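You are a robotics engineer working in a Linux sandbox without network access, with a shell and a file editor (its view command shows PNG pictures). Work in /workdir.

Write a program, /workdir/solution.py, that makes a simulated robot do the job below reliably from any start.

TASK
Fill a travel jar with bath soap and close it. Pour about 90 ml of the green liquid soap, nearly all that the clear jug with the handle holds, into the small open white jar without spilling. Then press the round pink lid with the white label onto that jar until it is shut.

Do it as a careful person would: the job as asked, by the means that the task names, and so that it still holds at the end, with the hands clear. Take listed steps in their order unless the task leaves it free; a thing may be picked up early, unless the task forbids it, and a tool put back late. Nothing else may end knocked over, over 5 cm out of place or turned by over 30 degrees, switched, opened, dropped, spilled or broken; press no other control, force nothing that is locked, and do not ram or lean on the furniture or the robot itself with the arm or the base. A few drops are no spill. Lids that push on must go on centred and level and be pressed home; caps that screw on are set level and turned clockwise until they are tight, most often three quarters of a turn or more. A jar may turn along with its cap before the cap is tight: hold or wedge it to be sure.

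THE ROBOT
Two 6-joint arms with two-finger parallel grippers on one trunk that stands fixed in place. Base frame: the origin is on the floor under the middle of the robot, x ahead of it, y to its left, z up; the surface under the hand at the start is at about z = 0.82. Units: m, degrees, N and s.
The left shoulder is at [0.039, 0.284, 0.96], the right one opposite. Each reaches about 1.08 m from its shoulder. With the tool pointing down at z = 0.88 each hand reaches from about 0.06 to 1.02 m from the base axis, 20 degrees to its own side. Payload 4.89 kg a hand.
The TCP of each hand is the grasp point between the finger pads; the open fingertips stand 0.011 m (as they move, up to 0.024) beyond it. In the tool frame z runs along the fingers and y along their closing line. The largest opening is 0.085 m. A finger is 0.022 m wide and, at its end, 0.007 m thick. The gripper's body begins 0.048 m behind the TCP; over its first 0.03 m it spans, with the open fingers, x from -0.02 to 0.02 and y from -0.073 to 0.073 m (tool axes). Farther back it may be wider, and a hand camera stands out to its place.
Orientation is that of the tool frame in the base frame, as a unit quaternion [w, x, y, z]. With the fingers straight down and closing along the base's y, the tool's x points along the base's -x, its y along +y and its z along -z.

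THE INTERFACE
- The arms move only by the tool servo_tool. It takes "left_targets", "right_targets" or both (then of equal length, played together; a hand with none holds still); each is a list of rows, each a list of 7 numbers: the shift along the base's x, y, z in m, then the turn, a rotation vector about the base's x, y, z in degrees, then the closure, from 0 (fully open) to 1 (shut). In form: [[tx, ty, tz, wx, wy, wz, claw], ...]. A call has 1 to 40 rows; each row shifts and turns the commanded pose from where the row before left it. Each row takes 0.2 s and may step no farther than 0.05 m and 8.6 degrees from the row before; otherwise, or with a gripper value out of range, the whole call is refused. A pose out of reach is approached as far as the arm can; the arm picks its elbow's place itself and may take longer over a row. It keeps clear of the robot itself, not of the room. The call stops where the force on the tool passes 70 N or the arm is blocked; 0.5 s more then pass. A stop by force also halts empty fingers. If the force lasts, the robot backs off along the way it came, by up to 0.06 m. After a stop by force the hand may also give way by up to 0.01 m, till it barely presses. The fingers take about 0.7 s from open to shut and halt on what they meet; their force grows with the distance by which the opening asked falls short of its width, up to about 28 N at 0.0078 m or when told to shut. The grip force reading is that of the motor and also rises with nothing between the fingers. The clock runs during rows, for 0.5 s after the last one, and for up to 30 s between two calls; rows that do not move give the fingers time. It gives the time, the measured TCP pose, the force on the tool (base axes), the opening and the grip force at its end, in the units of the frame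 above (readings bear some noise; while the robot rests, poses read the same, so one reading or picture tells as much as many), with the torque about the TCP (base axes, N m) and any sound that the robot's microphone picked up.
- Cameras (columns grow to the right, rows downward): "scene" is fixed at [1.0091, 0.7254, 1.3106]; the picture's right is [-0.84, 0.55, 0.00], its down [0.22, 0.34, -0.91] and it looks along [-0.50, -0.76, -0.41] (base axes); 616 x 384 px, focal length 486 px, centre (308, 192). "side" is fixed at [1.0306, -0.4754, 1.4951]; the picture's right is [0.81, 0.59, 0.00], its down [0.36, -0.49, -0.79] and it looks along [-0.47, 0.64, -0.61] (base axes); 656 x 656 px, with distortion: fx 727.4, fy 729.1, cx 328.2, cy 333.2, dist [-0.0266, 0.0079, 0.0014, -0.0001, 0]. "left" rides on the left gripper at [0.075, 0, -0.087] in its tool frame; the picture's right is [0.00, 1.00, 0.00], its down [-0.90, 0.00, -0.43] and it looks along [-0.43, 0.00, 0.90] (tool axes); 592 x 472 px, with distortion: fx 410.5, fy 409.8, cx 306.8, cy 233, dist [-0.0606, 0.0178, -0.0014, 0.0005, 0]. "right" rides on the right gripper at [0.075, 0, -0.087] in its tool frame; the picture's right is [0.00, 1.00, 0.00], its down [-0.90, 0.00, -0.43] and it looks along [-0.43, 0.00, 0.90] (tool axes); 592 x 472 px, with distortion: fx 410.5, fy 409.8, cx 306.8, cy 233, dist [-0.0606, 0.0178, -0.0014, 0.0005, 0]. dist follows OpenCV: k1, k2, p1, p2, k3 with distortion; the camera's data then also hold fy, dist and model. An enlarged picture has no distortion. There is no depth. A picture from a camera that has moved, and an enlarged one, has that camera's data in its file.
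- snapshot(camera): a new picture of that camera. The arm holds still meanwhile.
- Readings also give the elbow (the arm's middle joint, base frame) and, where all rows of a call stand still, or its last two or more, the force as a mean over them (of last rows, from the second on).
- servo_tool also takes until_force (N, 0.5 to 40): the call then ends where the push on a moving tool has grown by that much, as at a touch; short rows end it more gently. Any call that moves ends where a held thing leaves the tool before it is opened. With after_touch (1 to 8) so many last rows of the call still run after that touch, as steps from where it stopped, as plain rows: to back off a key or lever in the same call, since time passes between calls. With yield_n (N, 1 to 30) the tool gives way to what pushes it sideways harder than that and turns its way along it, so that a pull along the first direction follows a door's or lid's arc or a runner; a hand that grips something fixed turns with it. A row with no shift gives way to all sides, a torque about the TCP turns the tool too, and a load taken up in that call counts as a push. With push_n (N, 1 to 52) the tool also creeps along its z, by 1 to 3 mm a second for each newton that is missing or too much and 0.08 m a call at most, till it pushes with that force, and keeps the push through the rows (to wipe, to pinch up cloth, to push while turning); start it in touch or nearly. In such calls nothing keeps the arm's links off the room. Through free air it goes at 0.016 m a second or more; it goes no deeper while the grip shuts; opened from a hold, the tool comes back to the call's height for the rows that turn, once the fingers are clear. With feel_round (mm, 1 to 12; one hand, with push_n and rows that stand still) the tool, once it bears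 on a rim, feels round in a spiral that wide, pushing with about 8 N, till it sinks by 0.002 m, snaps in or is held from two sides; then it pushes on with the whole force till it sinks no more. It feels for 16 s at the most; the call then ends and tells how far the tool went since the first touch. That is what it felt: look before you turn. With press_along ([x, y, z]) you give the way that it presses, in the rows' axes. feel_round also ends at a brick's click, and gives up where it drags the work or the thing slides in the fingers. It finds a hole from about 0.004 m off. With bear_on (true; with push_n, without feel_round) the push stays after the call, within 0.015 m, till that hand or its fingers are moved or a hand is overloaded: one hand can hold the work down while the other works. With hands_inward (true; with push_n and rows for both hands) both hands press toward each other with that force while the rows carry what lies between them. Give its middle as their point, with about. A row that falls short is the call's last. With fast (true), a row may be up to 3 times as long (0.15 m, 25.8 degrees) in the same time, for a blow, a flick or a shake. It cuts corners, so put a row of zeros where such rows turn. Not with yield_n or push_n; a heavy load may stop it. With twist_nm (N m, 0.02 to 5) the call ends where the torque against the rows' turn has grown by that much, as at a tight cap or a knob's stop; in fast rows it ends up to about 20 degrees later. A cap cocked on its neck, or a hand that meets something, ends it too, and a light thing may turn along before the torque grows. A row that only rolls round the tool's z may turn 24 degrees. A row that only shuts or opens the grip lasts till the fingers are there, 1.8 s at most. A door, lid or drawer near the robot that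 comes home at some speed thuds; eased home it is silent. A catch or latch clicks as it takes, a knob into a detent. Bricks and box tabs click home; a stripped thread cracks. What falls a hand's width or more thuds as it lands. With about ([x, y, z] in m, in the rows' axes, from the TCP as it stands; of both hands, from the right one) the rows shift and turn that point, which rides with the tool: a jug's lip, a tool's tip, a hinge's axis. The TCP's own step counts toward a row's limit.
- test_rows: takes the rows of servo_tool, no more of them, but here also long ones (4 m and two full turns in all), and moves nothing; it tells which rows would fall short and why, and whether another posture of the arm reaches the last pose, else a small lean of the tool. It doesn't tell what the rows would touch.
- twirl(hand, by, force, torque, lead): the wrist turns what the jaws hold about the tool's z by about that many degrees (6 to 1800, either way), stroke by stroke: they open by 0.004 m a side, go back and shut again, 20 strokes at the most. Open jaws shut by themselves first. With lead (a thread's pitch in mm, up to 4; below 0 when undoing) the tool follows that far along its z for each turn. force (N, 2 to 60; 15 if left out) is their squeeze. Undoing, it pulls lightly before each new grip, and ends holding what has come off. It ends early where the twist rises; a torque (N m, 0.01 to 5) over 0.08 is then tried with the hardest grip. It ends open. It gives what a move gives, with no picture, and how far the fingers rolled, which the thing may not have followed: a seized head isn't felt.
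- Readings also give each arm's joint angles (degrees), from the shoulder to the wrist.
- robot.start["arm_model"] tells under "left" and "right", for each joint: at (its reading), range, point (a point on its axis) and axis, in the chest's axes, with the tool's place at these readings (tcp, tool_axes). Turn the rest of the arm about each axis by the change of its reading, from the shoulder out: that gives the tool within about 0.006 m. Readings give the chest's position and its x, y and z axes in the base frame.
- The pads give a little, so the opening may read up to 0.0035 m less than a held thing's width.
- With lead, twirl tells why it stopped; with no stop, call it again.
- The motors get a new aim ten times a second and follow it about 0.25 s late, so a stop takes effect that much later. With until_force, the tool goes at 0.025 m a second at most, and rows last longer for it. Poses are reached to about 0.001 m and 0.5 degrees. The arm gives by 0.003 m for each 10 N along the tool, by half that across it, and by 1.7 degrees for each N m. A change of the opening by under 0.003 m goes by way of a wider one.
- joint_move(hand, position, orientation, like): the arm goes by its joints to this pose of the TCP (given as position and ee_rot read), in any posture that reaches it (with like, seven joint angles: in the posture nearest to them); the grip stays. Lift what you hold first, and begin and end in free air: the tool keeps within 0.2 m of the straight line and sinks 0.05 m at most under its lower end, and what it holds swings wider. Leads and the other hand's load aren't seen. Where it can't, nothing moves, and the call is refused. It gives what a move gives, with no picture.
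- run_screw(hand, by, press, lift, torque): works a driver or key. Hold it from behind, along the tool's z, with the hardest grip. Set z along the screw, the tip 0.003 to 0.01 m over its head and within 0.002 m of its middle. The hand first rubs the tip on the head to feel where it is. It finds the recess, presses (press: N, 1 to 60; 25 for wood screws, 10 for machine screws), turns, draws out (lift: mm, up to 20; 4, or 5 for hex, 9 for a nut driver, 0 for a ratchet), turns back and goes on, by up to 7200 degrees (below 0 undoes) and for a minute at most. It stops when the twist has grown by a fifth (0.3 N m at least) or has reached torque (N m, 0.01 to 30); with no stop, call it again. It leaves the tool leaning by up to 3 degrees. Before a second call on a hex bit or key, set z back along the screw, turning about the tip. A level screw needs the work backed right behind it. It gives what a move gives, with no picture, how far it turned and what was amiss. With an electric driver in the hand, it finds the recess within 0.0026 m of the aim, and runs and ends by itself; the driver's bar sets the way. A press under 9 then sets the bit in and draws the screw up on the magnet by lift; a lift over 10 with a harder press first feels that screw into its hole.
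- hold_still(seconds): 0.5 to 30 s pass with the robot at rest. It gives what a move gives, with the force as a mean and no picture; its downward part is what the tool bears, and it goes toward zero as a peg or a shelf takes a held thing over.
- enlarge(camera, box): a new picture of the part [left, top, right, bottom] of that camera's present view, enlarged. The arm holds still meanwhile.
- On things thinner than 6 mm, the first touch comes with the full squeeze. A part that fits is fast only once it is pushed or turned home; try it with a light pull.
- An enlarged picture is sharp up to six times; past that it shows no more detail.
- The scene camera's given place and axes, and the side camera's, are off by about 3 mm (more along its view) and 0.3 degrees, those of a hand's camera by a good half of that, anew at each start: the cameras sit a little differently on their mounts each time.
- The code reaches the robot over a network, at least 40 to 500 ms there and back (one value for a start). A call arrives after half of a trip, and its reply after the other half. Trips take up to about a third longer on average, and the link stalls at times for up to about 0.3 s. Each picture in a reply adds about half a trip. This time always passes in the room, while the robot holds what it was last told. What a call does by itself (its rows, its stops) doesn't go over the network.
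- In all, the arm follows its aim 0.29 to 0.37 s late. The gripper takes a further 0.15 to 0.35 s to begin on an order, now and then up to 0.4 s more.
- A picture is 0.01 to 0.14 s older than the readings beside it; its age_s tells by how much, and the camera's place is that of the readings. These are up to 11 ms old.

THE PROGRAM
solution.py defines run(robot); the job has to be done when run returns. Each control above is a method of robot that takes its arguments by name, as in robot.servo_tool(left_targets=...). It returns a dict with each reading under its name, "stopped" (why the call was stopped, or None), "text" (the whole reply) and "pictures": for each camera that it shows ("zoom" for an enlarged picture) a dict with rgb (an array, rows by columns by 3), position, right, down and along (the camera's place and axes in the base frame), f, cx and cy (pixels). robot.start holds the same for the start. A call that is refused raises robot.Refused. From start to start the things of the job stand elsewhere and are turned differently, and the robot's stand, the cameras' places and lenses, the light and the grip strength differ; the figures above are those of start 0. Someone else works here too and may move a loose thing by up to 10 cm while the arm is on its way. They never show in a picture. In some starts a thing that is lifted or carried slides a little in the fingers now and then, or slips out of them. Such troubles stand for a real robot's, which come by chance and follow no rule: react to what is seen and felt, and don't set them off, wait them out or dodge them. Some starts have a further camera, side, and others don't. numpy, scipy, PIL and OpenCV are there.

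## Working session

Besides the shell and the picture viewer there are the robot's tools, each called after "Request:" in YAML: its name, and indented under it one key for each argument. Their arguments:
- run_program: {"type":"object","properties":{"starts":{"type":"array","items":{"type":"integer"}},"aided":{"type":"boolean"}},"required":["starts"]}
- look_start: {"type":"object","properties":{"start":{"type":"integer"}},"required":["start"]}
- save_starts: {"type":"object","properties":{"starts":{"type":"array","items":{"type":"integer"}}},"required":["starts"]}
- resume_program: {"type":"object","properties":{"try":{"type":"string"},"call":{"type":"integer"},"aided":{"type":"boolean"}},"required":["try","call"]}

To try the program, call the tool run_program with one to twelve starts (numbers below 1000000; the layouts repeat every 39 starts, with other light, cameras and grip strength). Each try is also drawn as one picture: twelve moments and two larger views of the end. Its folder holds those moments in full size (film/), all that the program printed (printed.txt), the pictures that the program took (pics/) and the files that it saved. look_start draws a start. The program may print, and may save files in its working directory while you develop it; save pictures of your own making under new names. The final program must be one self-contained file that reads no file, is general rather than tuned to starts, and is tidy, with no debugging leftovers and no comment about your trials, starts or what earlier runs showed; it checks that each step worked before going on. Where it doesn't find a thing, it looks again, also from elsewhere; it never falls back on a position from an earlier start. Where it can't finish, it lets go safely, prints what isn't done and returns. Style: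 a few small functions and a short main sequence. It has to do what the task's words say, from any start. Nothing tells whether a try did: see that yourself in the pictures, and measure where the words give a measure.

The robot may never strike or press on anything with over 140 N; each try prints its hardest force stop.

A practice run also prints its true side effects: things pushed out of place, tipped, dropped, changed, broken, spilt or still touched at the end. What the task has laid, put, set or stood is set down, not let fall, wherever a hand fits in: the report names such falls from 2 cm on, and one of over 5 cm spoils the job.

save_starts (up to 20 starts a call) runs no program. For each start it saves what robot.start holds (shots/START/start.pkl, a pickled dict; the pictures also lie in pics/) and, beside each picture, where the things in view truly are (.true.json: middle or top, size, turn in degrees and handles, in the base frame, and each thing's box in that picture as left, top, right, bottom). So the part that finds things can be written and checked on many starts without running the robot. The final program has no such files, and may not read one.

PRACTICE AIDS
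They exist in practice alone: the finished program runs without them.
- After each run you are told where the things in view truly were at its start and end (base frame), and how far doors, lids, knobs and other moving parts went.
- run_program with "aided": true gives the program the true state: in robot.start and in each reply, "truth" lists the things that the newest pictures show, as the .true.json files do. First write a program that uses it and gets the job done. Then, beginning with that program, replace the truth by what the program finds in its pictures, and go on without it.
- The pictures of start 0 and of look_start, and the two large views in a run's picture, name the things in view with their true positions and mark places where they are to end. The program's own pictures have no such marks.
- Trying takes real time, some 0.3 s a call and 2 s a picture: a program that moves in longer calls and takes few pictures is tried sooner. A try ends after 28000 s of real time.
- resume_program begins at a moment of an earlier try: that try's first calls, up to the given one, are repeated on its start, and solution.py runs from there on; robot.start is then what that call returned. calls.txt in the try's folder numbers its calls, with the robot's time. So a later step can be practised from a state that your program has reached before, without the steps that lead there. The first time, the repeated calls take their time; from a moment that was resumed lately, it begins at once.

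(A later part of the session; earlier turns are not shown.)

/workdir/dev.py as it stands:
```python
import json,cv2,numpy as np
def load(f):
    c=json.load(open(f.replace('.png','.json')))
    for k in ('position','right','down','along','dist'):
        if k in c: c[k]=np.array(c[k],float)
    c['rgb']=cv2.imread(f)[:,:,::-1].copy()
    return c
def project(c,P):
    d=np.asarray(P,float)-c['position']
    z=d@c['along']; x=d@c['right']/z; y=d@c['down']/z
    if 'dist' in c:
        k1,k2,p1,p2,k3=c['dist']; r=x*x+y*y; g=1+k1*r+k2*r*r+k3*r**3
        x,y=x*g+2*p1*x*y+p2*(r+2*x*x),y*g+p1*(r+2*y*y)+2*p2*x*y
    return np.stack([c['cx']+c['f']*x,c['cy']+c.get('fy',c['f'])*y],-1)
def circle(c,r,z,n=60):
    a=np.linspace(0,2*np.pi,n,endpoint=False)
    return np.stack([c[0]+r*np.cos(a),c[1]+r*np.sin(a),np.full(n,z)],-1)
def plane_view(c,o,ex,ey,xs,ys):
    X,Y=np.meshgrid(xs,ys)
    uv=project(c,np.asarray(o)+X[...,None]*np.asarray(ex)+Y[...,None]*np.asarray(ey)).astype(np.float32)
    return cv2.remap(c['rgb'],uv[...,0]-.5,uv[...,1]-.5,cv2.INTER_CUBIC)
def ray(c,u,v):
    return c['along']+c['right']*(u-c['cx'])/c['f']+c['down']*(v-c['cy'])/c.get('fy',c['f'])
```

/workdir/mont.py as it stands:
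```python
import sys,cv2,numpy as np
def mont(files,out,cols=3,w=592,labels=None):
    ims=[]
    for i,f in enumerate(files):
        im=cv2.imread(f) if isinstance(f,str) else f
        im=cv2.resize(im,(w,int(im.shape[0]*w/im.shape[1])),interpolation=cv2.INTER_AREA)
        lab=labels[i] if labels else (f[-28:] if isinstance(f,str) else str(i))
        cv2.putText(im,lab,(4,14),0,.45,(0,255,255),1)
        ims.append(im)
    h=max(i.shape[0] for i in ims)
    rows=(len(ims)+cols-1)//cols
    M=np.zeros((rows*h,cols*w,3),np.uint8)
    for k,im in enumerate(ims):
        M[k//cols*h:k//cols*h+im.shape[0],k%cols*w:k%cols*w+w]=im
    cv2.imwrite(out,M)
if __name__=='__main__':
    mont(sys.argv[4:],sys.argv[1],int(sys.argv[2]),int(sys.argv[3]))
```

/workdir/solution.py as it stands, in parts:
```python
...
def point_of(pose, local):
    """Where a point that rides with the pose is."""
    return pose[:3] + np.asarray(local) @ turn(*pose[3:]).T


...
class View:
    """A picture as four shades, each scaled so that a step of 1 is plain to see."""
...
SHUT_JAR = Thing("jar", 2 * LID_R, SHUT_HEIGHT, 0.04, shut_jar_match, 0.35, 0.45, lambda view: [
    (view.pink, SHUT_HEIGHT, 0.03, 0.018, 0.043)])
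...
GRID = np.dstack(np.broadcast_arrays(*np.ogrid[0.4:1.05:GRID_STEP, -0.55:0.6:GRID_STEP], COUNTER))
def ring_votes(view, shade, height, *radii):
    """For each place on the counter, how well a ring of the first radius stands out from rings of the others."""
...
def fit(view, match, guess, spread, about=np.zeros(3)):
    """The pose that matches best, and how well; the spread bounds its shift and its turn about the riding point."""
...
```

View /workdir/runs/025_start74107/film.png

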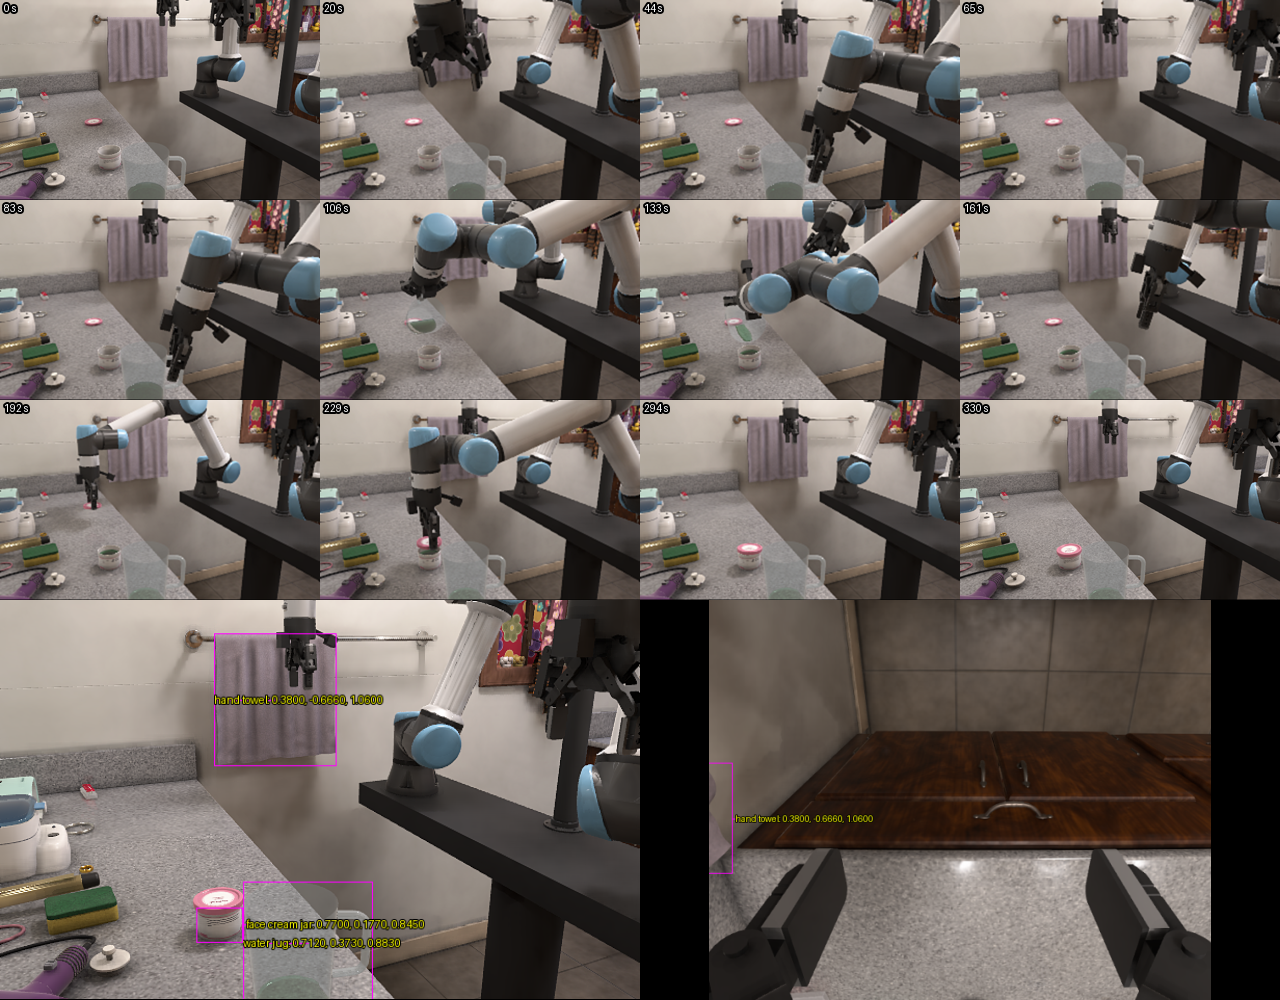

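```bash
cd /workdir && sed -n 1,420p solution.py
```

```text
"""Pour 90 ml of soap from the jug into the jar, put the jug back and press the lid onto the jar.

A pose is (x, y, z, yaw, lean). In a hand's own frame z points from the fingers up to the wrist and
x to the camera's side; yaw is the bearing of that side, and lean tips the wrist towards it.
"""
import itertools
from collections import namedtuple
from functools import partial

import cv2
import numpy as np
from scipy import ndimage, optimize
from scipy.spatial.transform import Rotation

COUNTER = 0.82
UP = np.array([0.0, 0.0, 1.0])
AROUND = np.radians(np.arange(0, 360, 4))

# The robot.
CAMERA, CAMERA_LEAN = np.array([0.075, 0.0, 0.087]), 25.5
SHOULDER = np.array([0.06, 0.42, 0.96])
REACH, WRIST_ASIDE, WRIST_AHEAD, TOOL, FINGERTIP = 0.807, 0.134, 0.1, 0.242, 0.024

# The things. A thing's pose is that of the middle of its foot; the jug's x points to its handle.
JUG_HEIGHT, JUG_FOOT_R, JUG_TAPER, SOAP_HEIGHT = 0.125, 0.0436, 0.07, 0.021
LIP, BELLY, HANDLE = np.array([[-0.052, 0, JUG_HEIGHT], [0, 0, 0.06], [0.0687, 0, 0.1035]])
HANDLE_LINE = np.array([[56, 0, 109], [62, 0, 109], [68, 0, 109], [73, 0, 108], [78, 0, 106], [82, 0, 101]]) / 1000
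JAR_R, JAR_HEIGHT, JAR_INNER_R, JAR_DEPTH = 0.0314, 0.049, 0.0305, 0.0448
LID_R, LABEL_R, LID_HEIGHT, SHUT_HEIGHT = 0.036, 0.0225, 0.0095, 0.053

# Heights of the hand: where what it holds clears the jar, and where that clears the jug.
LOW, HIGH = 0.085, 0.175

# Openings: with nothing in the hand, and the most at which the fingertips still bar the handle's loop.
EMPTY, LINKED = 0.003, 0.008

# The amount, what still runs in while the jug is tilted back, and how much may be missing in the end.
WANTED_ML, AFTERFLOW_ML, TOLERANCE_ML = 90, 4, 6
CARRY_TILT, READY_TILT, FLOW_TILT, LAST_TILT = 40, 55, 71, 98


class Trouble(Exception):
    """A step did not work out."""


# ---------------------------------------------------------------- poses and moves

def turn(yaw, lean=0.0):
    return Rotation.from_euler("ZY", [yaw, lean], degrees=True).as_matrix()


def point_of(pose, local):
    """Where a point that rides with the pose is."""
    return pose[:3] + np.asarray(local) @ turn(*pose[3:]).T


def pose_with(local, place, yaw, lean):
    """The pose that brings a point riding with it to the place."""
    return np.array([*(place - turn(yaw, lean) @ local), yaw, lean])


def holding(held, thing):
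    """The hand's pose that gives a thing its pose, where held is the thing's pose in the hand."""
    return pose_with(held[:3], thing[:3], thing[3], thing[4] - held[4])


def raised(pose, height):
    return pose + [0, 0, height, 0, 0]


def backed_off(pose, distance):
    return np.array([*point_of(pose, distance * UP), *pose[3:]])


def apart(a, b):
    return np.linalg.norm(np.subtract(a[:2], b[:2]))


def view_pose(target, distance, bearing, slant):
    """The pose whose camera sees the target from that way, above the fingers in the picture."""
    return pose_with(CAMERA, target[:3] + distance * turn(bearing, slant) @ UP, bearing, slant - CAMERA_LEAN + 7.5)


def over(grip, height):
    """The pose above an upright grip from which the camera sees its place past what the fingers hold."""
    return np.array([*point_of(grip, [-0.032, 0, COUNTER + height - grip[2]]), *grip[3:]])


class Hand:
    def __init__(self, robot, name):
        self.robot, self.name, self.side = robot, name, 1 if name == "left" else -1
        self.shoulder = SHOULDER * [1, self.side, 1]
        self.closure, self.view, self.taken_at = 0.0, None, {}
        self.read(robot.start)

    def read(self, reply):
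        w, x, y, z = reply[self.name + "_ee_rot"]
        self.axes = axes = Rotation.from_quat([x, y, z, w]).as_matrix() * [1, -1, -1]
        angles = np.arctan2([-axes[0, 1], -axes[2, 0]], [axes[1, 1], axes[2, 2]])
        self.pose = np.array([*reply[self.name + "_position"], *np.degrees(angles)])
        self.opening = reply[self.name + "_gripper_width"]
        return reply

    def swing(self, pose):
        """The bearing of the upright plane in which the arm works at this pose."""
        x, y, _ = point_of(pose, TOOL * UP) - self.shoulder
        return np.degrees(np.arctan2(y, x) + self.side * np.arcsin(min(1, WRIST_ASIDE / np.hypot(x, y))))

    def unwound(self, pose):
        """The pose with its yaw within the scant turn that the wrist has."""
        start = self.swing(pose)
        return np.array([*pose[:3], start + np.clip((pose[3] - start) % 360, 6, 354), pose[4]])

    def forearm_end(self, pose):
        ahead = np.cross(turn(self.swing(pose))[:, 1], turn(*pose[3:])[:, 2])
        return point_of(pose, TOOL * UP) - WRIST_AHEAD * ahead / np.linalg.norm(ahead)

    def reaches(self, *poses):
        return all(0.2 < np.linalg.norm(self.forearm_end(pose) - self.shoulder) < REACH for pose in poses)

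    def path(self, start, goal, about):
        """Poses from start to goal along which the riding point 'about' goes straight."""
        ends = [np.array([*point_of(pose, about), *self.unwound(pose)[3:]]) for pose in (start, goal)]
        count = 2 + int(np.abs(ends[1] - ends[0])[3:].max() / 12)
        return [pose_with(about, step[:3], *step[3:]) for step in np.linspace(*ends, count)[1:]]

    def play(self, rows, **options):
        for first in range(0, len(rows), 40):
            reply = self.read(self.robot.servo_tool(**{self.name + "_targets": rows[first:first + 40]}, **options))
            if reply["stopped"]:
                break
        return reply

    def follow(self, poses, speed=0.2, spin=40.0, **options):
        """Go through the poses at that many m and degrees a second; gives the last reply."""
        rows, place, axes = [], self.pose[:3], self.axes
        for pose in poses:
            shift = pose[:3] - place
            twist = Rotation.from_matrix(turn(*pose[3:]) @ axes.T).as_rotvec(degrees=True)
            count = 1 + int(5 * max(np.linalg.norm(shift) / speed, np.linalg.norm(twist) / spin))
            rows += [[*(shift / count).tolist(), *(twist / count).tolist(), self.closure]] * count
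            place, axes = pose[:3], turn(*pose[3:])
        return self.play(rows, **options)

    def move(self, goal, about=np.zeros(3), **options):
        """Go to the goal through free air and make sure that the hand got there."""
        for _ in range(3):
            path = self.path(self.pose, goal, about)
            stopped = self.follow(path, **options)["stopped"]
            if stopped:
                raise Trouble(f"the {self.name} hand was held up: {stopped}")
            if np.abs(self.pose - path[-1])[:3].max() < 0.004 and np.abs(self.axes - turn(*path[-1][3:])).max() < 0.04:
                return
        raise Trouble(f"the {self.name} hand does not reach {goal.round(2)}")

    def grip(self, closure):
        self.closure = closure
        self.play([[0, 0, 0, 0, 0, 0, closure]] * 2)

    def park(self):
        home = np.array([0.42, 0.04 + 0.42 * self.side, COUNTER + 0.3, 180, 0])
        if self.pose[2] < COUNTER + 0.2:
            self.follow([raised(self.pose, COUNTER + 0.21 - self.pose[2])])
        if apart(self.pose, home) > 0.01:
            self.move(home)

    def look(self):
        self.view = View(self.robot.snapshot(camera=self.name)["pictures"][self.name])
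        return self.view

    def zoom(self, target, size):
        """From the place of the last look, a picture enlarged to that far around the target."""
        (u, v), half = self.view.pixels(target[:3]), size * self.view.scale(target[:3])
        rows, columns = self.view.light.shape
        box = np.array([u - half, v - half, u + half, v + half], int)
        box = box.clip([0, 0, 32, 32], [columns - 32, rows - 32, columns, rows])
        return View(self.robot.enlarge(camera=self.name, box=box.tolist())["pictures"]["zoom"])


# ---------------------------------------------------------------- seeing

class View:
    """A picture as four shades, each scaled so that a step of 1 is plain to see."""

    def __init__(self, picture):
        self.lens, self.place = picture, np.array(picture["position"])
        self.axes = np.array([picture[name] for name in ("right", "down", "along")]).T
        red, green, blue = cv2.split(np.log(cv2.GaussianBlur(np.float32(picture["rgb"]), (0, 0), 0.7) + 10))
        self.light, self.pink = green / 0.06, (red - green) / 0.3
        self.green, self.blue = (green - red) / 0.03, (blue - red) / 0.04
        self.blue[green < np.percentile(green, 75) - 0.85] = np.nan

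    def ride_with(self, hand):
        """From now on, take points in the frame of that hand."""
        self.place, self.axes = (self.place - hand.pose[:3]) @ hand.axes, hand.axes.T @ self.axes
        return self

    def pixels(self, points):
        x, y, depth = np.moveaxis((points - self.place) @ self.axes, -1, 0)
        x, y = np.clip([x, y] / np.maximum(depth, 1e-3), -1.5, 1.5)
        k1, k2, p1, p2, k3 = self.lens.get("dist", [0] * 5)
        rr = x * x + y * y
        gain = 1 + rr * (k1 + rr * (k2 + rr * k3)) + 2 * (p1 * y + p2 * x)
        return np.array([self.lens["cx"] + self.lens["f"] * (x * gain + p2 * rr),
                         self.lens["cy"] + self.lens.get("fy", self.lens["f"]) * (y * gain + p1 * rr)])

    def scale(self, points):
        """Pixels to the metre at those points."""
        return self.lens["f"] / np.maximum((points - self.place) @ self.axes[:, 2], 1e-3)

    def beside(self, shade, curve, offsets):
        """The shade along a curve of the room, at each of the offsets to its right as seen from here."""
        pixels = self.pixels(curve)
        du, dv = np.gradient(pixels, axis=1)
        normals = np.array([-dv, du]) / (np.hypot(du, dv) + 1e-9) * self.scale(curve)
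        return sample(shade, pixels[:, None] + normals[:, None] * np.reshape(offsets, (-1, 1)))

    def edge(self, shade, curve, widths):
        """How well the shade falls off to the right of the curve, from -1 to 1."""
        left, right = np.split(self.beside(shade, curve, np.outer([-1, 1], widths)), 2)
        return plainness(left - right).mean()

    def ridge(self, shade, curve, widths):
        """How well the shade falls off to both sides of the curve, from -1 to 1."""
        left, middle, right = np.split(self.beside(shade, curve, np.outer([-1, 0, 1], widths)), 3)
        return plainness(middle - np.maximum(left, right)).mean()


def sample(shade, pixels):
    return ndimage.map_coordinates(shade, pixels[::-1] - 0.5, order=1, cval=np.nan)


def plainness(step):
    return np.tanh(np.where(np.isnan(step), 0, step))


def circle(pose, radius, height=0.0, angles=AROUND):
    return point_of(pose, np.stack(np.broadcast_arrays(radius * np.cos(angles), radius * np.sin(angles), height), -1))


def jug_match(view, jug):
    """The clear jug is bluer than what lies behind it, within the outline of its foot, sides and rim."""
    x, y, z = (view.place - jug[:3]) @ turn(*jug[3:])
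    near = np.arccos(min(1, (JUG_FOOT_R + JUG_TAPER * z) / np.hypot(x, y)))
    corners = np.cumsum([0, 2 * near, 2 * near, 2 * (np.pi - near), 2 * near])
    steps = np.linspace(0, corners[-1], 160)
    angles = np.arctan2(y, x) + np.interp(steps, corners, [-near, near, near, 2 * np.pi - near, 2 * np.pi - near])
    heights = np.interp(steps, corners, [0, 0, JUG_HEIGHT, JUG_HEIGHT, 0])
    return view.edge(view.blue, circle(jug, JUG_FOOT_R + JUG_TAPER * heights, heights, angles), [0.0005, 0.0015, 0.004])


def standing_jug_match(view, jug):
    """While the jug stands, the soap in it is a green disc."""
    return jug_match(view, jug) + view.edge(view.green, circle(jug, 0.043, SOAP_HEIGHT), [0.001, 0.003])


def handle_match(view, jug):
    """From above, the top of the handle is a blue stroke."""
    return view.ridge(view.blue, point_of(jug, HANDLE_LINE), [0.005, 0.008])


def jar_match(view, jar):
    """The jar's rim is a thin light ring, and within it the counter's speckles do not show."""
    speckles = np.abs(np.diff(sample(view.light, view.pixels(circle(jar, 0.018, JAR_HEIGHT)))))
    rim = view.ridge(view.light, circle(jar, JAR_R, JAR_HEIGHT), [0.001, 0.0025])
    return rim * (1 - plainness(speckles).mean() ** 2)


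def full_jar_match(view, jar):
    return jar_match(view, jar) - view.edge(view.pink, circle(jar, JAR_INNER_R, 0.036), [0.003]) / 2


def lid_match(view, lid):
    """The lid's label is a white disc on pink."""
    return -view.edge(view.pink, circle(lid, LABEL_R, LID_HEIGHT), [0.0003, 0.001, 0.004])


def shut_jar_match(view, jar):
    return lid_match(view, backed_off(jar, SHUT_HEIGHT - LID_HEIGHT))


def upturned_lid_match(view, lid):
    return view.edge(view.pink, circle(lid, LID_R, 0.8 * LID_HEIGHT), [0.001, 0.004])


# A thing counts as seen where its rings get that many votes and its match has that quality.
# Each ring has a shade, a height, its radius and the radii of the rings that it stands out from.
Thing = namedtuple("Thing", "name width height grip_height match quality votes rings")
JUG = Thing("jug", 0.2, JUG_HEIGHT, None, jug_match, 0.35, 0.42, lambda view: [
    (1.5 * view.blue, JUG_HEIGHT, 0.049, 0.055), (0.3 * view.green, SOAP_HEIGHT, 0.038, 0.049)])
JAR = Thing("jar", 0.064, JAR_HEIGHT, 0.04, jar_match, 0.5, 0.25, lambda view: [
    (view.light, JAR_HEIGHT, 0.031, 0.026, 0.035)])
SHUT_JAR = Thing("jar", 2 * LID_R, SHUT_HEIGHT, 0.04, shut_jar_match, 0.35, 0.45, lambda view: [
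    (view.pink, SHUT_HEIGHT, 0.03, 0.018, 0.043)])
LID = Thing("lid", 2 * LID_R, LID_HEIGHT, 0.016, lid_match, 0.35, 0.45, lambda view: [
    (view.pink, LID_HEIGHT, 0.03, 0.018, 0.043)])
UPTURNED_LID = LID._replace(match=upturned_lid_match, votes=0.6, rings=lambda view: [
    (view.pink, LID_HEIGHT, 0.03, 0.043), (view.pink, LID_HEIGHT, 0.018, 0.043)])
FULL_JAR = JAR._replace(match=full_jar_match)
LID_ON_JAR = SHUT_JAR._replace(name="lid", grip_height=0.059)

GRID_STEP = 0.0015
GRID = np.dstack(np.broadcast_arrays(*np.ogrid[0.4:1.05:GRID_STEP, -0.55:0.6:GRID_STEP], COUNTER))


def ring_votes(view, shade, height, *radii):
    """For each place on the counter, how well a ring of the first radius stands out from rings of the others."""
    flat, votes = sample(shade, view.pixels(GRID + height * UP)), []
    for angle in AROUND[::2]:
        shifts = np.rint(np.outer(radii, [np.cos(angle), np.sin(angle)]) / GRID_STEP).astype(int)
        ring, *others = (np.roll(flat, shift, (0, 1)) for shift in shifts)
        votes.append(plainness(ring - np.max(others, 0)))
    return np.mean(votes, 0)


def fit(view, match, guess, spread, about=np.zeros(3)):
    """The pose that matches best, and how well; the spread bounds its shift and its turn about the riding point."""
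    free, middle = np.diag(spread)[np.nonzero(spread)], np.array([*point_of(guess, about), *guess[3:]])

    def pose(step):
        x, y, z, yaw, lean = middle + step @ free
        return pose_with(about, [x, y, z], yaw, lean)

    best = optimize.differential_evolution(
        lambda step: -match(view, pose(step)), [(-1, 1)] * len(free),
        strategy="randtobest1bin", popsize=20, maxiter=60, tol=0.003, recombination=0.95, polish=False, seed=0)
    return pose(best.x), -best.fun


def match_from_afar(thing, view, pose):
    """The thing's match, allowing for a camera that sits a little nearer or farther than it is said to."""
    ray = np.array([*(point_of(pose, thing.height * UP) - view.place), 0, 0])
    return max(thing.match(view, pose + error * ray) for error in (-0.015, 0, 0.015))


def spot(hand, thing):
    """The thing's pose if the hand's last look shows it and an enlarged picture bears that out, else None."""
    votes = np.min([ring_votes(hand.view, *ring) for ring in thing.rings(hand.view)], 0)
    peaks = (votes > thing.votes) & (votes == ndimage.maximum_filter(votes, 21))
    for place in GRID[peaks][np.argsort(-votes[peaks])[:3]]:
        view = hand.zoom(place + thing.height * UP, 0.7 * thing.width)
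        pose, quality = fit(view, partial(match_from_afar, thing), np.array([*place, 0, 0]), [0.004, 0.004, 0, 0, 0])
        if quality > thing.quality:
            return pose
    return None


def bare_places(view):
    """Poses on the counter with nothing around them, those right before the robot first."""
    flat = sample(view.blue, view.pixels(GRID))
    room = GRID_STEP * ndimage.distance_transform_edt(np.abs(flat - np.nanmedian(flat)) < 1.2)
    places = GRID[::16, ::16][room[::16, ::16] > 0.07]
    return sorted((np.array([*place, 0, 0]) for place in places), key=lambda place: apart(place, (0.65, 0)))


def soap_in(view, jar, side):
    """The ml in the jar, from where the green begins on its far inner wall; 0 while that is too low to see."""
    x, y, _ = jar[:3] - view.place
    angles, depths = np.arctan2(y, x) + side * np.radians(np.arange(20, 50)), np.arange(0.002, 0.04, 0.0001)
    pink = np.median(sample(view.pink, view.pixels(circle(jar, JAR_INNER_R, JAR_HEIGHT - depths[:, None], angles))), 1)
    green = pink < pink[:20].max() - 0.27
    return np.pi * JAR_INNER_R ** 2 * (JAR_DEPTH - depths[green.argmax()]) * 1e6 if green.any() else 0.0


# ---------------------------------------------------------------- planning

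Plan = namedtuple("Plan", "hand watcher held heading lookout")


def lifted(jug, heading):
    """The jug's pose over its place, turned for pouring and clear of what stands on the counter."""
    return pose_with(BELLY, jug[:3] + 0.17 * UP, heading, -CARRY_TILT)


def pouring(jar, heading, tilt):
    """The jug's pose with its wall clear of the jar's rim and, once soap may flow, its lip over the jar's middle."""
    tilts = READY_TILT, FLOW_TILT, 86
    lip = [np.interp(tilt, tilts, [-0.045, 0.004, 0.004]), 0, JAR_HEIGHT + np.interp(tilt, tilts, [0.09, 0.033, 0.02])]
    return pose_with(LIP, jar[:3] + turn(heading) @ lip, heading, -tilt)


def arm_balls(hand, pose):
    """Balls that stand for the hand, the wrist and the forearm: their middles and radii."""
    on_hand = point_of(pose, [0 * UP, CAMERA, 0.08 * UP, 0.16 * UP, TOOL * UP])
    on_arm = np.linspace(hand.forearm_end(pose), hand.shoulder + 0.25 * UP, 8)[:5]
    return np.vstack([on_hand, on_arm]), np.array([0.04, 0.03, 0.07, 0.05] + [0.07] * 6)


def arms_apart(hand, pose, other, other_pose):
    (a, a_radii), (b, b_radii) = arm_balls(hand, pose), arm_balls(other, other_pose)
    return (np.linalg.norm(a[:, None] - b, axis=2) - a_radii[:, None] - b_radii).min() > 0.04


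def aim(hand, watcher, held, heading, jar):
    """A plan to pour from the far side of the jar, watched from the side by the other hand, or None."""
    poses = [holding(held, pouring(jar, heading, tilt)) for tilt in (READY_TILT, FLOW_TILT, LAST_TILT)]
    if hand.reaches(*poses):
        for aside, distance, slant in itertools.product((10, 25, 40), (0.42, 0.5, 0.58), (52, 60)):
            lookout = view_pose(raised(jar, JAR_HEIGHT), distance, heading - hand.side * (90 - aside), slant)
            if watcher.reaches(lookout) and all(arms_apart(hand, pose, watcher, lookout) for pose in poses):
                return Plan(hand, watcher, held, heading, lookout)
    return None


def plan_pour(hands, jug, jar):
    """Choose the hand, the slant of its grip and the side to pour from, so that all of the way is in reach."""
    for askew, slant, (hand, watcher) in itertools.product((0, 15), (15, 8, 0), (hands, hands[::-1])):
        held, heading = pose_with(HANDLE, 0.02 * UP, 0, -slant), 180 + hand.side * (90 + askew)
        grasp, carried = holding(held, jug), holding(held, lifted(jug, heading))
        way_up = hand.path(raised(grasp, 0.06), carried, point_of(held, BELLY))
        plan = aim(hand, watcher, held, heading, jar)
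        if plan and hand.reaches(backed_off(grasp, 0.09), grasp, *way_up):
            return plan
    return None


def room_beside(jug, points):
    """How far the nearest of the points keeps off the jug and its handle."""
    return min(min(apart(point, jug) - 0.052, apart(point, point_of(jug, HANDLE_LINE[-1])) - 0.008) for point in points)
```

```bash
cd /workdir && sed -n 420,808p solution.py
```

```text
def top_grip(hand, thing, pose, jug):
    """The pose in which the hand holds the lid or the jar from above, turned so as to reach it and keep off the jug."""
    def merit(grip):
        corners = [1.3 * CAMERA, [-0.068, 0, 0], *itertools.product((0, -0.04), (0.07, -0.07), [0])]
        room = room_beside(jug, point_of(grip, corners))
        return room > 0.008, hand.reaches(grip, over(grip, HIGH)), min(room, 0.025)

    yaws = 180, 150, 210, 120, 240, 90, 270, 60, 300
    return max((np.array([*pose[:2], COUNTER + thing.grip_height, yaw, 0]) for yaw in yaws), key=merit)


def hand_for(hands, jug, *places):
    """The nearer of the hands that reach all these places from above, or None."""
    able = (hand for hand in hands if hand.reaches(*(over(top_grip(hand, LID, place, jug), HIGH) for place in places)))
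    return min(able, key=lambda hand: apart(hand.shoulder, places[0]), default=None)


def plan_flip(hands, lid, jar, jug):
    """A hand, a flat grip on the upturned lid and the pose that then stands it on edge, leaning over; or None."""
    middle = [-0.006, 0, -0.012]
    for hand, askew in itertools.product(hands[::-1], (0, 15)):
        bearing = 180 - hand.side * (90 + askew)
        grasp = pose_with(middle, [*lid[:2], COUNTER + 0.007], bearing - 180, -63)
        on_edge = pose_with(middle, [*lid[:2], COUNTER + LID_R], bearing, 42)
        lane = np.linspace(grasp, backed_off(grasp, 0.35))
        if (room_beside(jug, lane) > 0.1 and min(apart(point, jar) for point in lane) > 0.12
                and hand.reaches(grasp, raised(on_edge, 0.1)) and hand.forearm_end(grasp)[2] > COUNTER + 0.09):
            return hand, grasp, on_edge
    return None


# ---------------------------------------------------------------- finding and handling things

def search(hands, *things):
    """Look over the counter from one vantage after another; gives the things' poses, and None for any not found."""
    found = dict.fromkeys(things)
    for y, lean in ((-0.2, -6), (0.25, -6), (-0.05, 8), (0.15, 8), (0.4, 0), (-0.3, 0)):
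        hand, other = hands if y > 0 else hands[::-1]
        other.park()
        hand.move(pose_with(CAMERA, [0.58, y, COUNTER + 0.52], 180, lean))
        hand.look()
        found = {thing: spot(hand, thing) if pose is None else pose for thing, pose in found.items()}
        hand.park()
        if all(pose is not None for pose in found.values()):
            break
    return list(found.values())


def find(hands, *things):
    poses = search(hands, *things)
    for thing, pose in zip(things, poses):
        if pose is None:
            raise Trouble(f"the {thing.name} is nowhere to be seen")
    return poses


def approach(hand, thing, pose, go_to):
    """Go up to the thing and look again, until it is where it was last seen; gives its pose."""
    for _ in range(3):
        go_to(pose)
        hand.look()
        expected, pose = pose, spot(hand, thing)
        if pose is None:
            break
        if apart(pose, expected) < 0.02:
            return pose
    raise Trouble(f"the {thing.name} is no longer where it was")


def travel(hand, goal, jug):
    """Bring the upright hand to a low goal: straight, so that nothing could fall far, or else over the jug."""
    if hand.pose[2] > COUNTER + LOW + 0.04 or room_beside(jug, np.linspace(hand.pose, goal)) < 0.07:
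        hand.move(raised(hand.pose, max(0, COUNTER + HIGH - hand.pose[2])))
        hand.move(raised(goal, HIGH - LOW))
    hand.move(goal, speed=0.15)


def close_in(hand, thing, pose, jug):
    """Look at the lid or the jar from just above, and search for it if need be; gives its pose, with the hand's yaw."""
    for _ in range(3):
        travel(hand, over(top_grip(hand, thing, pose, jug), LOW), jug)
        pose = np.array([*pose[:2], COUNTER, hand.pose[3], 0])
        seen, quality = fit(hand.look(), thing.match, pose, [0.009, 0.009, 0.008, 0, 0])
        if quality > 0.2 and apart(seen, pose) < 0.008:
            return seen
        pose = approach(hand, thing, pose, lambda pose: hand.move(over(top_grip(hand, thing, pose, jug), HIGH)))
    raise Trouble(f"the {thing.name} is not to be seen from close by")


def let_go(hand):
    hand.grip(0.0 if hand.opening > 0.06 else 0.4)
    hand.follow([backed_off(hand.pose, 0.07)], speed=0.1)


def set_down(hand, rest):
    """Lower the hand until what it holds stands on the counter, let go and draw back."""
    hand.follow([raised(rest, -0.015)], speed=0.015, until_force=4)
    let_go(hand)


def pick_up(hand, thing, pose, jug):
    """Lift the lid or the jar from above."""
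    hand.closure = 0.0
    grasp = close_in(hand, thing, pose, jug)
    grasp[2] = COUNTER + thing.grip_height
    hand.move(raised(grasp, 0.03), speed=0.1)
    hand.move(grasp, speed=0.025, until_force=10)
    hand.grip(1.0)
    if abs(hand.opening - thing.width) > 0.004:
        raise Trouble(f"the {thing.name} is not between the fingers")
    hand.taken_at.setdefault(thing, grasp)
    hand.move(raised(grasp, LOW - thing.grip_height), speed=0.1)


def put_at(hand, rest, jug):
    travel(hand, over(rest, LOW), jug)
    hand.move(raised(rest, 0.02), speed=0.1)
    set_down(hand, raised(rest, COUNTER + LID.grip_height - rest[2]))


def bring_in_reach(hands, thing, pose, jug, suits):
    """Move the lid or the jar to a bare place on the counter that suits the next step; gives its new pose."""
    hand = hand_for(hands, jug, pose) or hands[1]
    hand.move(pose_with(CAMERA, [0.52, 0, COUNTER + 0.5], 180, 0))
    for place in bare_places(hand.look()):
        if apart(place, jug) > 0.14 and hand_for([hand], jug, pose, place) and suits(place):
            pick_up(hand, thing, pose, jug)
            put_at(hand, top_grip(hand, thing, place, jug), jug)
            hand.park()
            return place
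    raise Trouble(f"the {thing.name} is out of reach")


# ---------------------------------------------------------------- pouring

def find_handle(hands, jug):
    """The jug's pose with the bearing of its handle, as seen from straight above."""
    hand = min(hands, key=lambda hand: apart(hand.shoulder, jug))
    jug = approach(hand, JUG, jug, lambda jug: hand.move(
        max((view_pose(jug, 0.4, 180 + hand.side * swivel, 0) for swivel in (0, 45, 90, 120)), key=hand.reaches)))
    view = hand.zoom(raised(jug, JUG_HEIGHT), 0.11)
    hand.park()
    rough = max((jug + [0, 0, 0, yaw, 0] for yaw in range(0, 360, 2)), key=lambda jug: handle_match(view, jug))
    jug, quality = fit(view, handle_match, rough, [0, 0, 0, 3, 0])
    if quality < 0.3:
        raise Trouble("the jug's handle is not to be seen")
    return jug


def check_jug_stands(hand, jug, leeway):
    seen, quality = fit(hand.look(), standing_jug_match, jug, [1.5 * leeway, 1.5 * leeway, 0, 0, 0])
    if quality < 0.3 or apart(seen, jug) > leeway:
        raise Trouble("the jug is no longer where it was")


def take_jug(hand, held, jug):
    """Shut the fingertips within the handle's loop, so that its top is pinched behind them."""
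    hand.closure = 0.4
    hand.move(backed_off(holding(held, jug), 0.09))
    check_jug_stands(hand, jug, 0.01)
    for inward in (0, 0.003, 0.006):
        if inward:
            hand.grip(0.4)
        hand.move(holding(held + [inward, 0, 0, 0, 0], jug), speed=0.025, until_force=6)
        check_jug_stands(hand, jug, 0.02)
        hand.grip(1.0)
        if EMPTY < hand.opening < LINKED:
            return
    raise Trouble("the fingertips do not meet in the jug's handle")


def carry(hand, held, jug):
    hand.move(holding(held, jug), point_of(held, BELLY), speed=0.1, spin=30)


def check_hold(hand):
    if not EMPTY < hand.opening < LINKED:
        raise Trouble("the jug has slipped in the fingers")


def take_places(plan, jar):
    """Bring the jug over the jar and the other hand to where it sees both."""
    plan = aim(*plan[:4], jar)
    if not plan:
        raise Trouble("the jar is out of reach")
    plan.watcher.park()
    carry(plan.hand, plan.held, pouring(jar, plan.heading, READY_TILT))
    check_hold(plan.hand)
    plan.watcher.move(plan.lookout)


def held_now(hand, held, view):
    """The jug's pose in the hand: as it was, unless the other hand's picture plainly shows that it has slid."""
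    if hand.opening < EMPTY:
        raise Trouble("the jug has slipped out of the fingers")
    play = [0.008, 0.004, 0.008, 0, 14] if hand.opening < LINKED else [0.025, 0.004, 0.03, 0, 35]
    _, as_it_was = fit(view.ride_with(hand), jug_match, held, [0.003, 0.004, 0.003, 0, 1.5], HANDLE)
    slid, quality = fit(view, jug_match, held, play, HANDLE)
    if max(quality, as_it_was) < 0.2:
        raise Trouble("the jug is not to be seen in the hand")
    return slid if quality > as_it_was + 0.06 else held


def tilt_step(poured, gained):
    """How much farther to tilt the jug: less as the jar fills, but enough to keep the stream going."""
    return np.clip((WANTED_ML - poured - min(gained, 16)) / 16, 0.5 if gained > 2 else 1.2, 2.5)


def pour(plan, jar, poured):
    """Tilt the jug by ever smaller steps, until the soap in the jar and that on its way make up the amount."""
    (hand, watcher, held, heading, _), tilt = plan, READY_TILT
    try:
        while tilt < LAST_TILT:
            view = watcher.zoom(jar[:3] + turn(heading) @ [0.06, 0, 0.1], 0.12)
            if tilt <= FLOW_TILT and not poured and match_from_afar(JAR, view, jar) < 0.05:
                raise Trouble("the jar is no longer under the jug")
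            before, poured = poured, soap_in(view, jar, hand.side)
            if poured > WANTED_ML - AFTERFLOW_ML:
                break
            held = held_now(hand, held, view)
            tilt += 8 if tilt < FLOW_TILT else tilt_step(poured, poured - before)
            hand.move(holding(held, pouring(jar, heading, tilt)), speed=0.05, spin=10)
    finally:
        for back in (min(tilt, FLOW_TILT), READY_TILT):
            hand.move(holding(held, pouring(jar, heading, back)), point_of(held, LIP), speed=0.05, spin=15)


def fill_up(plan, jar):
    """Pour, and top up if need be, until a close look shows the amount in the jar."""
    jar = approach(plan.watcher, JAR, jar, lambda jar: take_places(plan, jar))
    for _ in range(4):
        poured = soap_in(plan.watcher.zoom(raised(jar, JAR_HEIGHT), 0.05), jar, plan.hand.side)
        if poured > WANTED_ML - TOLERANCE_ML:
            print(f"The jar holds about {poured:.0f} ml.")
            return
        pour(plan, jar, poured)
    raise Trouble("too little soap has come into the jar")


def fill_jar(hands):
    """Pour the soap into the jar and put the jug back; gives the jug's pose."""
    jug, jar = find(hands, JUG, JAR)
    jug = find_handle(hands, jug)
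    if not plan_pour(hands, jug, jar):
        jar = bring_in_reach(hands, JAR, jar, jug, lambda to: apart(to, jug) > 0.21 and plan_pour(hands, jug, to))
    hand, watcher, held, heading, _ = plan = plan_pour(hands, jug, jar)
    take_jug(hand, held, jug)
    home = hand.taken_at.setdefault(JUG, jug)
    way_back = [raised(home, 0.06), raised(home, 0.025)]
    try:
        carry(hand, held, raised(jug, 0.06))
        check_hold(hand)
        way_back.insert(0, lifted(home, heading))
        carry(hand, held, lifted(jug, heading))
        check_hold(hand)
        fill_up(plan, jar)
    finally:
        watcher.park()
        if hand.opening > EMPTY:
            for pose in way_back:
                carry(hand, held, pose)
            set_down(hand, holding(held, home))
    return home


# ---------------------------------------------------------------- shutting

def seat_lid(hand, jar):
    """Press the lid onto the jar, centred and level as the last look shows the two, and let go of it."""
    lid = np.array([0, 0, -LID.grip_height, 0, 0])
    lid, quality = fit(hand.view.ride_with(hand), lid_match, lid, [0.012, 0.006, 0.012, 0, 20])
    if quality < 0.5 or abs(lid[4]) > 12:
        raise Trouble("the lid sits askew in the fingers")
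    shut = holding(lid, raised(jar, SHUT_HEIGHT - LID_HEIGHT))
    hand.move(raised(shut, 0.022), speed=0.05)
    hand.move(raised(shut, 0.012), speed=0.03)
    reply = hand.follow([raised(shut, -0.02)], speed=0.006, until_force=22)
    if not reply["stopped"] and reply[hand.name + "_wrist_force"][2] < 6:
        raise Trouble("the lid meets no jar")
    hand.grip(0.0)


def press_lid(hand, jar):
    """Press on the lid's middle with the shut fingers; tells whether it then sits low and level on the jar."""
    touch = np.array([*jar[:2], COUNTER + SHUT_HEIGHT + FINGERTIP, jar[3], 0])
    hand.move(raised(touch, 0.02), speed=0.05)
    hand.grip(1.0)
    hand.follow([raised(touch, -0.015)], speed=0.008, until_force=22)
    proud = hand.pose[2] - touch[2]
    hand.closure = 0.0
    hand.move(raised(touch, 0.07), speed=0.08)
    jar, quality = fit(hand.look(), shut_jar_match, jar, [0.008, 0.008, 0.008, 0, 12], SHUT_HEIGHT * UP)
    return abs(proud) < 0.002 and quality > 0.5 and abs(jar[4]) < 3


def refit_lid(hands, jug):
    """Press the lid that lies on the jar; if it does not go home, lay it on the counter again."""
    jar, = find(hands, SHUT_JAR)
    hand = hand_for(hands, jug, jar) or hands[1]
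    if not press_lid(hand, close_in(hand, SHUT_JAR, jar, jug)):
        bring_in_reach(hands, LID_ON_JAR, jar, jug, lambda place: hand_for(hands, jug, place, jar))
        raise Trouble("the lid had to come off again")


def turn_lid_over(hands, jar, jug):
    """Take the upturned lid from the side, roll it past upright and let it tip over from its edge; gives its pose."""
    lid, = find(hands, UPTURNED_LID)
    if not plan_flip(hands, lid, jar, jug):
        lid = bring_in_reach(hands, UPTURNED_LID, lid, jug, lambda place: plan_flip(hands, place, jar, jug))
    hand, grasp, on_edge = plan_flip(hands, lid, jar, jug)
    hand.move(raised(grasp, HIGH))
    hand.move(raised(grasp, 0.03))
    hand.move(grasp, speed=0.025, until_force=10)
    hand.grip(1.0)
    for pose in (raised(grasp, 0.06), raised(on_edge, 0.03)):
        hand.move(pose, speed=0.1)
    set_down(hand, on_edge)
    hand.park()
    return find(hands, LID)[0]


def shut_jar(hands, jug):
    lid, jar = search(hands, LID, FULL_JAR)
    if jar is None:
        return refit_lid(hands, jug)
    if lid is None:
        lid = turn_lid_over(hands, jar, jug)
    if not hand_for(hands, jug, lid, jar):
        lid = bring_in_reach(hands, LID, lid, jug, lambda place: hand_for(hands, jug, place, jar))
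    hand = hand_for(hands, jug, lid, jar)
    pick_up(hand, LID, lid, jug)
    try:
        jar = close_in(hand, FULL_JAR, jar, jug)
        seat_lid(hand, jar)
    finally:
        if hand.closure and hand.opening > 0.065:
            put_at(hand, top_grip(hand, LID, lid, jug), jug)
    if not press_lid(hand, jar):
        raise Trouble("the lid is not home on the jar")


def put_jar_back(hands, hand, jug):
    pick_up(hand, SHUT_JAR, *find(hands, SHUT_JAR), jug)
    put_at(hand, hand.taken_at[JAR], jug)
    close_in(hand, SHUT_JAR, hand.taken_at[JAR], jug)


# ---------------------------------------------------------------- the job

def withdraw(hand):
    """Let go of what the hand still holds, once that bears on something, and draw clear."""
    if hand.closure == 1.0 and hand.opening > EMPTY:
        set_down(hand, raised(hand.pose, COUNTER + LID.grip_height - hand.pose[2]))
    elif hand.closure == 1.0:
        let_go(hand)
    hand.park()
    hand.closure = 0.0


def attempt(step, hands, *arguments):
    """Do the step, anew if it goes wrong; whatever comes of it, the hands end empty and clear."""
    for tries_left in reversed(range(9)):
        try:
            return step(hands, *arguments)
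        except (Trouble, hands[0].robot.Refused) as trouble:
            if not tries_left:
                raise
            print(f"Trying again, as {trouble}.")
        finally:
            for hand in hands:
                withdraw(hand)


def run(robot):
    hands = Hand(robot, "left"), Hand(robot, "right")
    undone = "The pouring is not finished and the jar is not shut"
    try:
        jug = attempt(fill_jar, hands)
        undone = "The jar is filled but not shut"
        attempt(shut_jar, hands, jug)
        undone = "The jar is filled and shut, but not back in its place"
        for hand in hands:
            if JAR in hand.taken_at:
                attempt(put_jar_back, hands, hand, jug)
        print("The jar is filled and shut.")
    except (Trouble, robot.Refused) as trouble:
        print(f"{undone}: {trouble}.")
```

```bash
cd /workdir && tail -60 runs/025_start74107/calls.txt | cut -c1-220; ls runs/025_start74107/pics/*.png | tail -22; for r in runs/025_*; do echo $r $(grep -ci -E "click|snap" $r/calls.txt) $(grep -ci thud $r/calls.txt); done
```

```text
120 209.9 s servo_tool
121 213.8 s servo_tool
122 215.4 s servo_tool
123 215.7 s snapshot
124 217.5 s servo_tool
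125 219.8 s servo_tool
126 222.1 s servo_tool
127 223.8 s servo_tool
128 226.2 s servo_tool
129 226.5 s snapshot
130 229.2 s servo_tool
131 230.5 s servo_tool
132 235.0 s servo_tool
133 236.7 s servo_tool
134 238.4 s servo_tool
135 240.6 s servo_tool
136 245.4 s servo_tool
137 247.3 s servo_tool
138 247.5 s snapshot
139 249.2 s servo_tool
140 252.5 s servo_tool
141 255.2 s servo_tool
142 255.4 s snapshot
143 258.3 s servo_tool
144 261.0 s servo_tool
145 261.3 s snapshot
146 261.8 s enlarge
147 265.0 s servo_tool
148 268.9 s servo_tool
149 270.9 s servo_tool
150 271.1 s snapshot
151 274.5 s servo_tool
152 277.6 s servo_tool
153 277.8 s snapshot
154 281.1 s servo_tool
155 284.3 s servo_tool
156 284.6 s snapshot
157 288.1 s servo_tool
158 290.7 s servo_tool
159 290.9 s snapshot
160 293.7 s servo_tool
161 296.2 s servo_tool
162 296.5 s snapshot
163 299.2 s servo_tool
164 301.9 s servo_tool
165 302.1 s snapshot
166 302.6 s enlarge
167 305.8 s servo_tool
168 306.8 s servo_tool
169 307.9 s servo_tool
170 311.4 s servo_tool
171 313.1 s servo_tool
172 313.3 s snapshot
173 315.4 s servo_tool
174 317.6 s servo_tool
175 322.8 s servo_tool
176 324.7 s servo_tool
177 324.9 s snapshot
178 326.6 s servo_tool
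179 329.8 s servo_tool
runs/025_start74107/pics/103_zoom.png
runs/025_start74107/pics/106_zoom.png
runs/025_start74107/pics/120_right.png
runs/025_start74107/pics/121_zoom.png
runs/025_start74107/pics/122_zoom.png
runs/025_start74107/pics/127_right.png
runs/025_start74107/pics/132_right.png
runs/025_start74107/pics/151_left.png
runs/025_start74107/pics/157_left.png
runs/025_start74107/pics/168_left.png
runs/025_start74107/pics/172_right.png
runs/025_start74107/pics/176_left.png
runs/025_start74107/pics/177_zoom.png
runs/025_start74107/pics/181_right.png
runs/025_start74107/pics/185_left.png
runs/025_start74107/pics/188_left.png
runs/025_start74107/pics/191_right.png
runs/025_start74107/pics/195_right.png
runs/025_start74107/pics/198_left.png
runs/025_start74107/pics/199_zoom.png
runs/025_start74107/pics/206_left.png
runs/025_start74107/pics/211_left.png
runs/025_start27325 10 0
runs/025_start31227 9 0
runs/025_start58528 10 0
runs/025_start62433 15 0
runs/025_start66338 10 0
runs/025_start70208 15 0
runs/025_start74107 27 0
runs/025_start78023 14 0
runs/025_start81915 15 0
runs/025_start85826 27 0
runs/025_start89702 10 0
runs/025_start93622 10 0
```

```bash
cd /workdir && cat > t31.py <<'E'
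import numpy as np,cv2,glob
from dev import load
from mont import mont
import solution as S
R='runs/025_start74107/pics/'
N=['157_left','168_left','206_left','211_left']
mont([cv2.imread(R+n+'.png') for n in N],'pics/m1.png',2,592,N)
def lidfit(f):
    v=S.View(load(f))
    votes=np.min([S.ring_votes(v,*ring) for ring in S.SHUT_JAR.rings(v)],0); p=S.GRID.reshape(-1,3)[votes.argmax()]
    d=v.place-p; yaw=np.degrees(np.arctan2(d[1],d[0]))
    j,q=S.fit(v,S.shut_jar_match,np.array([*p,yaw,0]),[.008,.008,.008,0,12],S.SHUT_HEIGHT*S.UP)
    return S.point_of(j,S.SHUT_HEIGHT*S.UP).round(4),round(j[4],1),round(q,2)
for n in N[1:]: print(n,lidfit(R+n+'.png'))
for r in sorted(glob.glob('runs/025_*')):
    f=sorted(glob.glob(r+'/pics/*t.png'))[-1]; print(f,lidfit(f))
E
python t31.py
```

```text
168_left (array([0.767 , 0.1732, 0.8751]), np.float64(4.9), np.float64(0.73))
206_left (array([0.767 , 0.1738, 0.8748]), np.float64(5.2), np.float64(0.8))
211_left (array([0.7693, 0.175 , 0.8712]), np.float64(0.1), np.float64(0.74))
runs/025_start27325/pics/112_right.png (array([ 0.6955, -0.0725,  0.865 ]), np.float64(-0.4), np.float64(0.69))
runs/025_start31227/pics/102_right.png (array([ 0.6736, -0.1412,  0.8651]), np.float64(-0.3), np.float64(0.71))
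runs/025_start58528/pics/110_right.png (array([ 0.7784, -0.0203,  0.869 ]), np.float64(-0.3), np.float64(0.69))
runs/025_start62433/pics/142_right.png (array([ 0.797 , -0.0445,  0.8725]), np.float64(-0.1), np.float64(0.73))
runs/025_start66338/pics/111_right.png (array([ 0.6797, -0.0098,  0.8713]), np.float64(-0.3), np.float64(0.68))
runs/025_start70208/pics/155_right.png (array([ 0.8733, -0.226 ,  0.8683]), np.float64(-0.2), np.float64(0.8))
runs/025_start74107/pics/211_left.png (array([0.7693, 0.175 , 0.8712]), np.float64(0.1), np.float64(0.74))
runs/025_start78023/pics/145_left.png (array([0.5987, 0.1697, 0.8743]), np.float64(0.3), np.float64(0.68))
runs/025_start81915/pics/150_left.png (array([0.7983, 0.0784, 0.8744]), np.float64(0.2), np.float64(0.68))
runs/025_start85826/pics/229_right.png (array([0.735 , 0.1066, 0.8685]), np.float64(-0.7), np.float64(0.71))
runs/025_start89702/pics/105_right.png (array([ 0.8877, -0.2637,  0.8677]), np.float64(0.1), np.float64(0.73))
runs/025_start93622/pics/107_right.png (array([0.5563, 0.0181, 0.8679]), np.float64(-0.7), np.float64(0.75))
```

View /workdir/pics/m1.png

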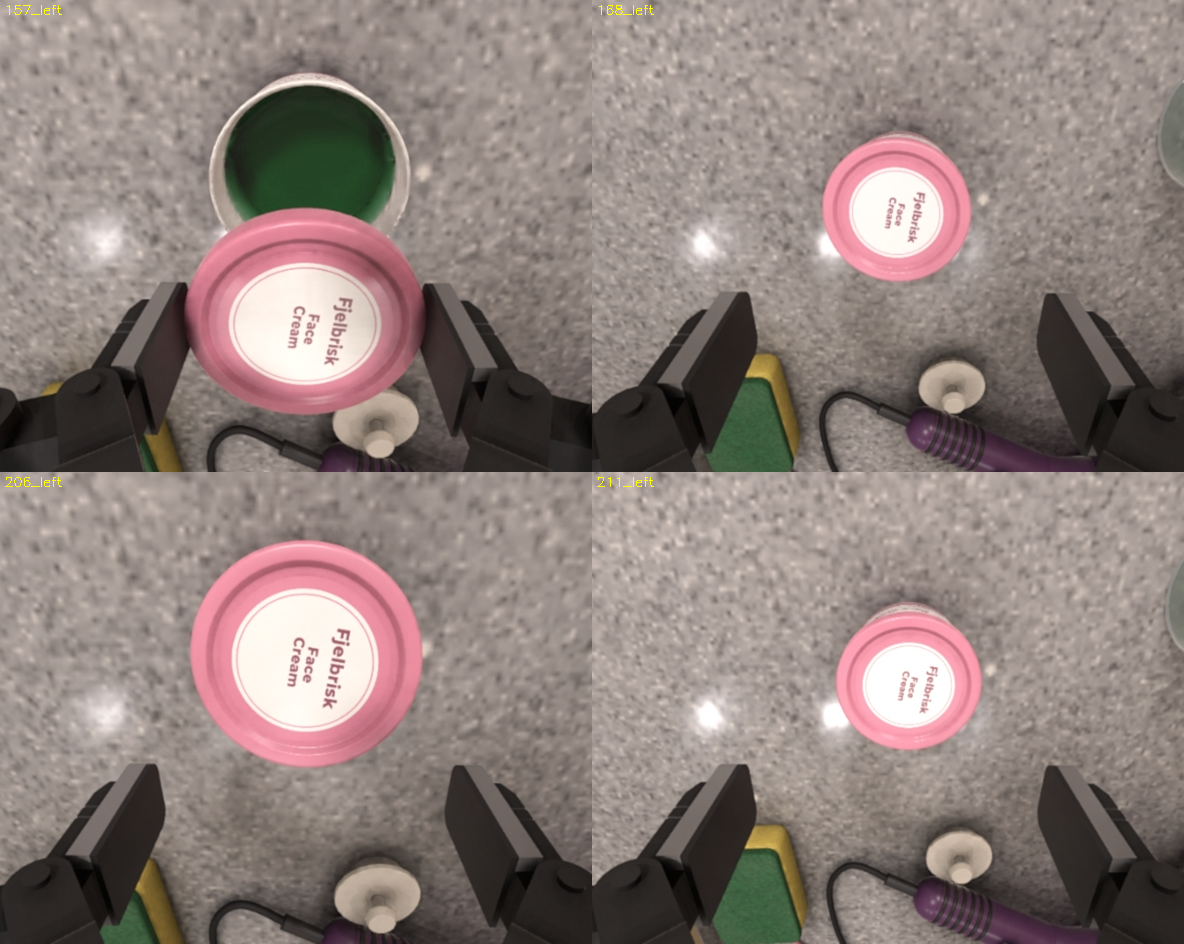

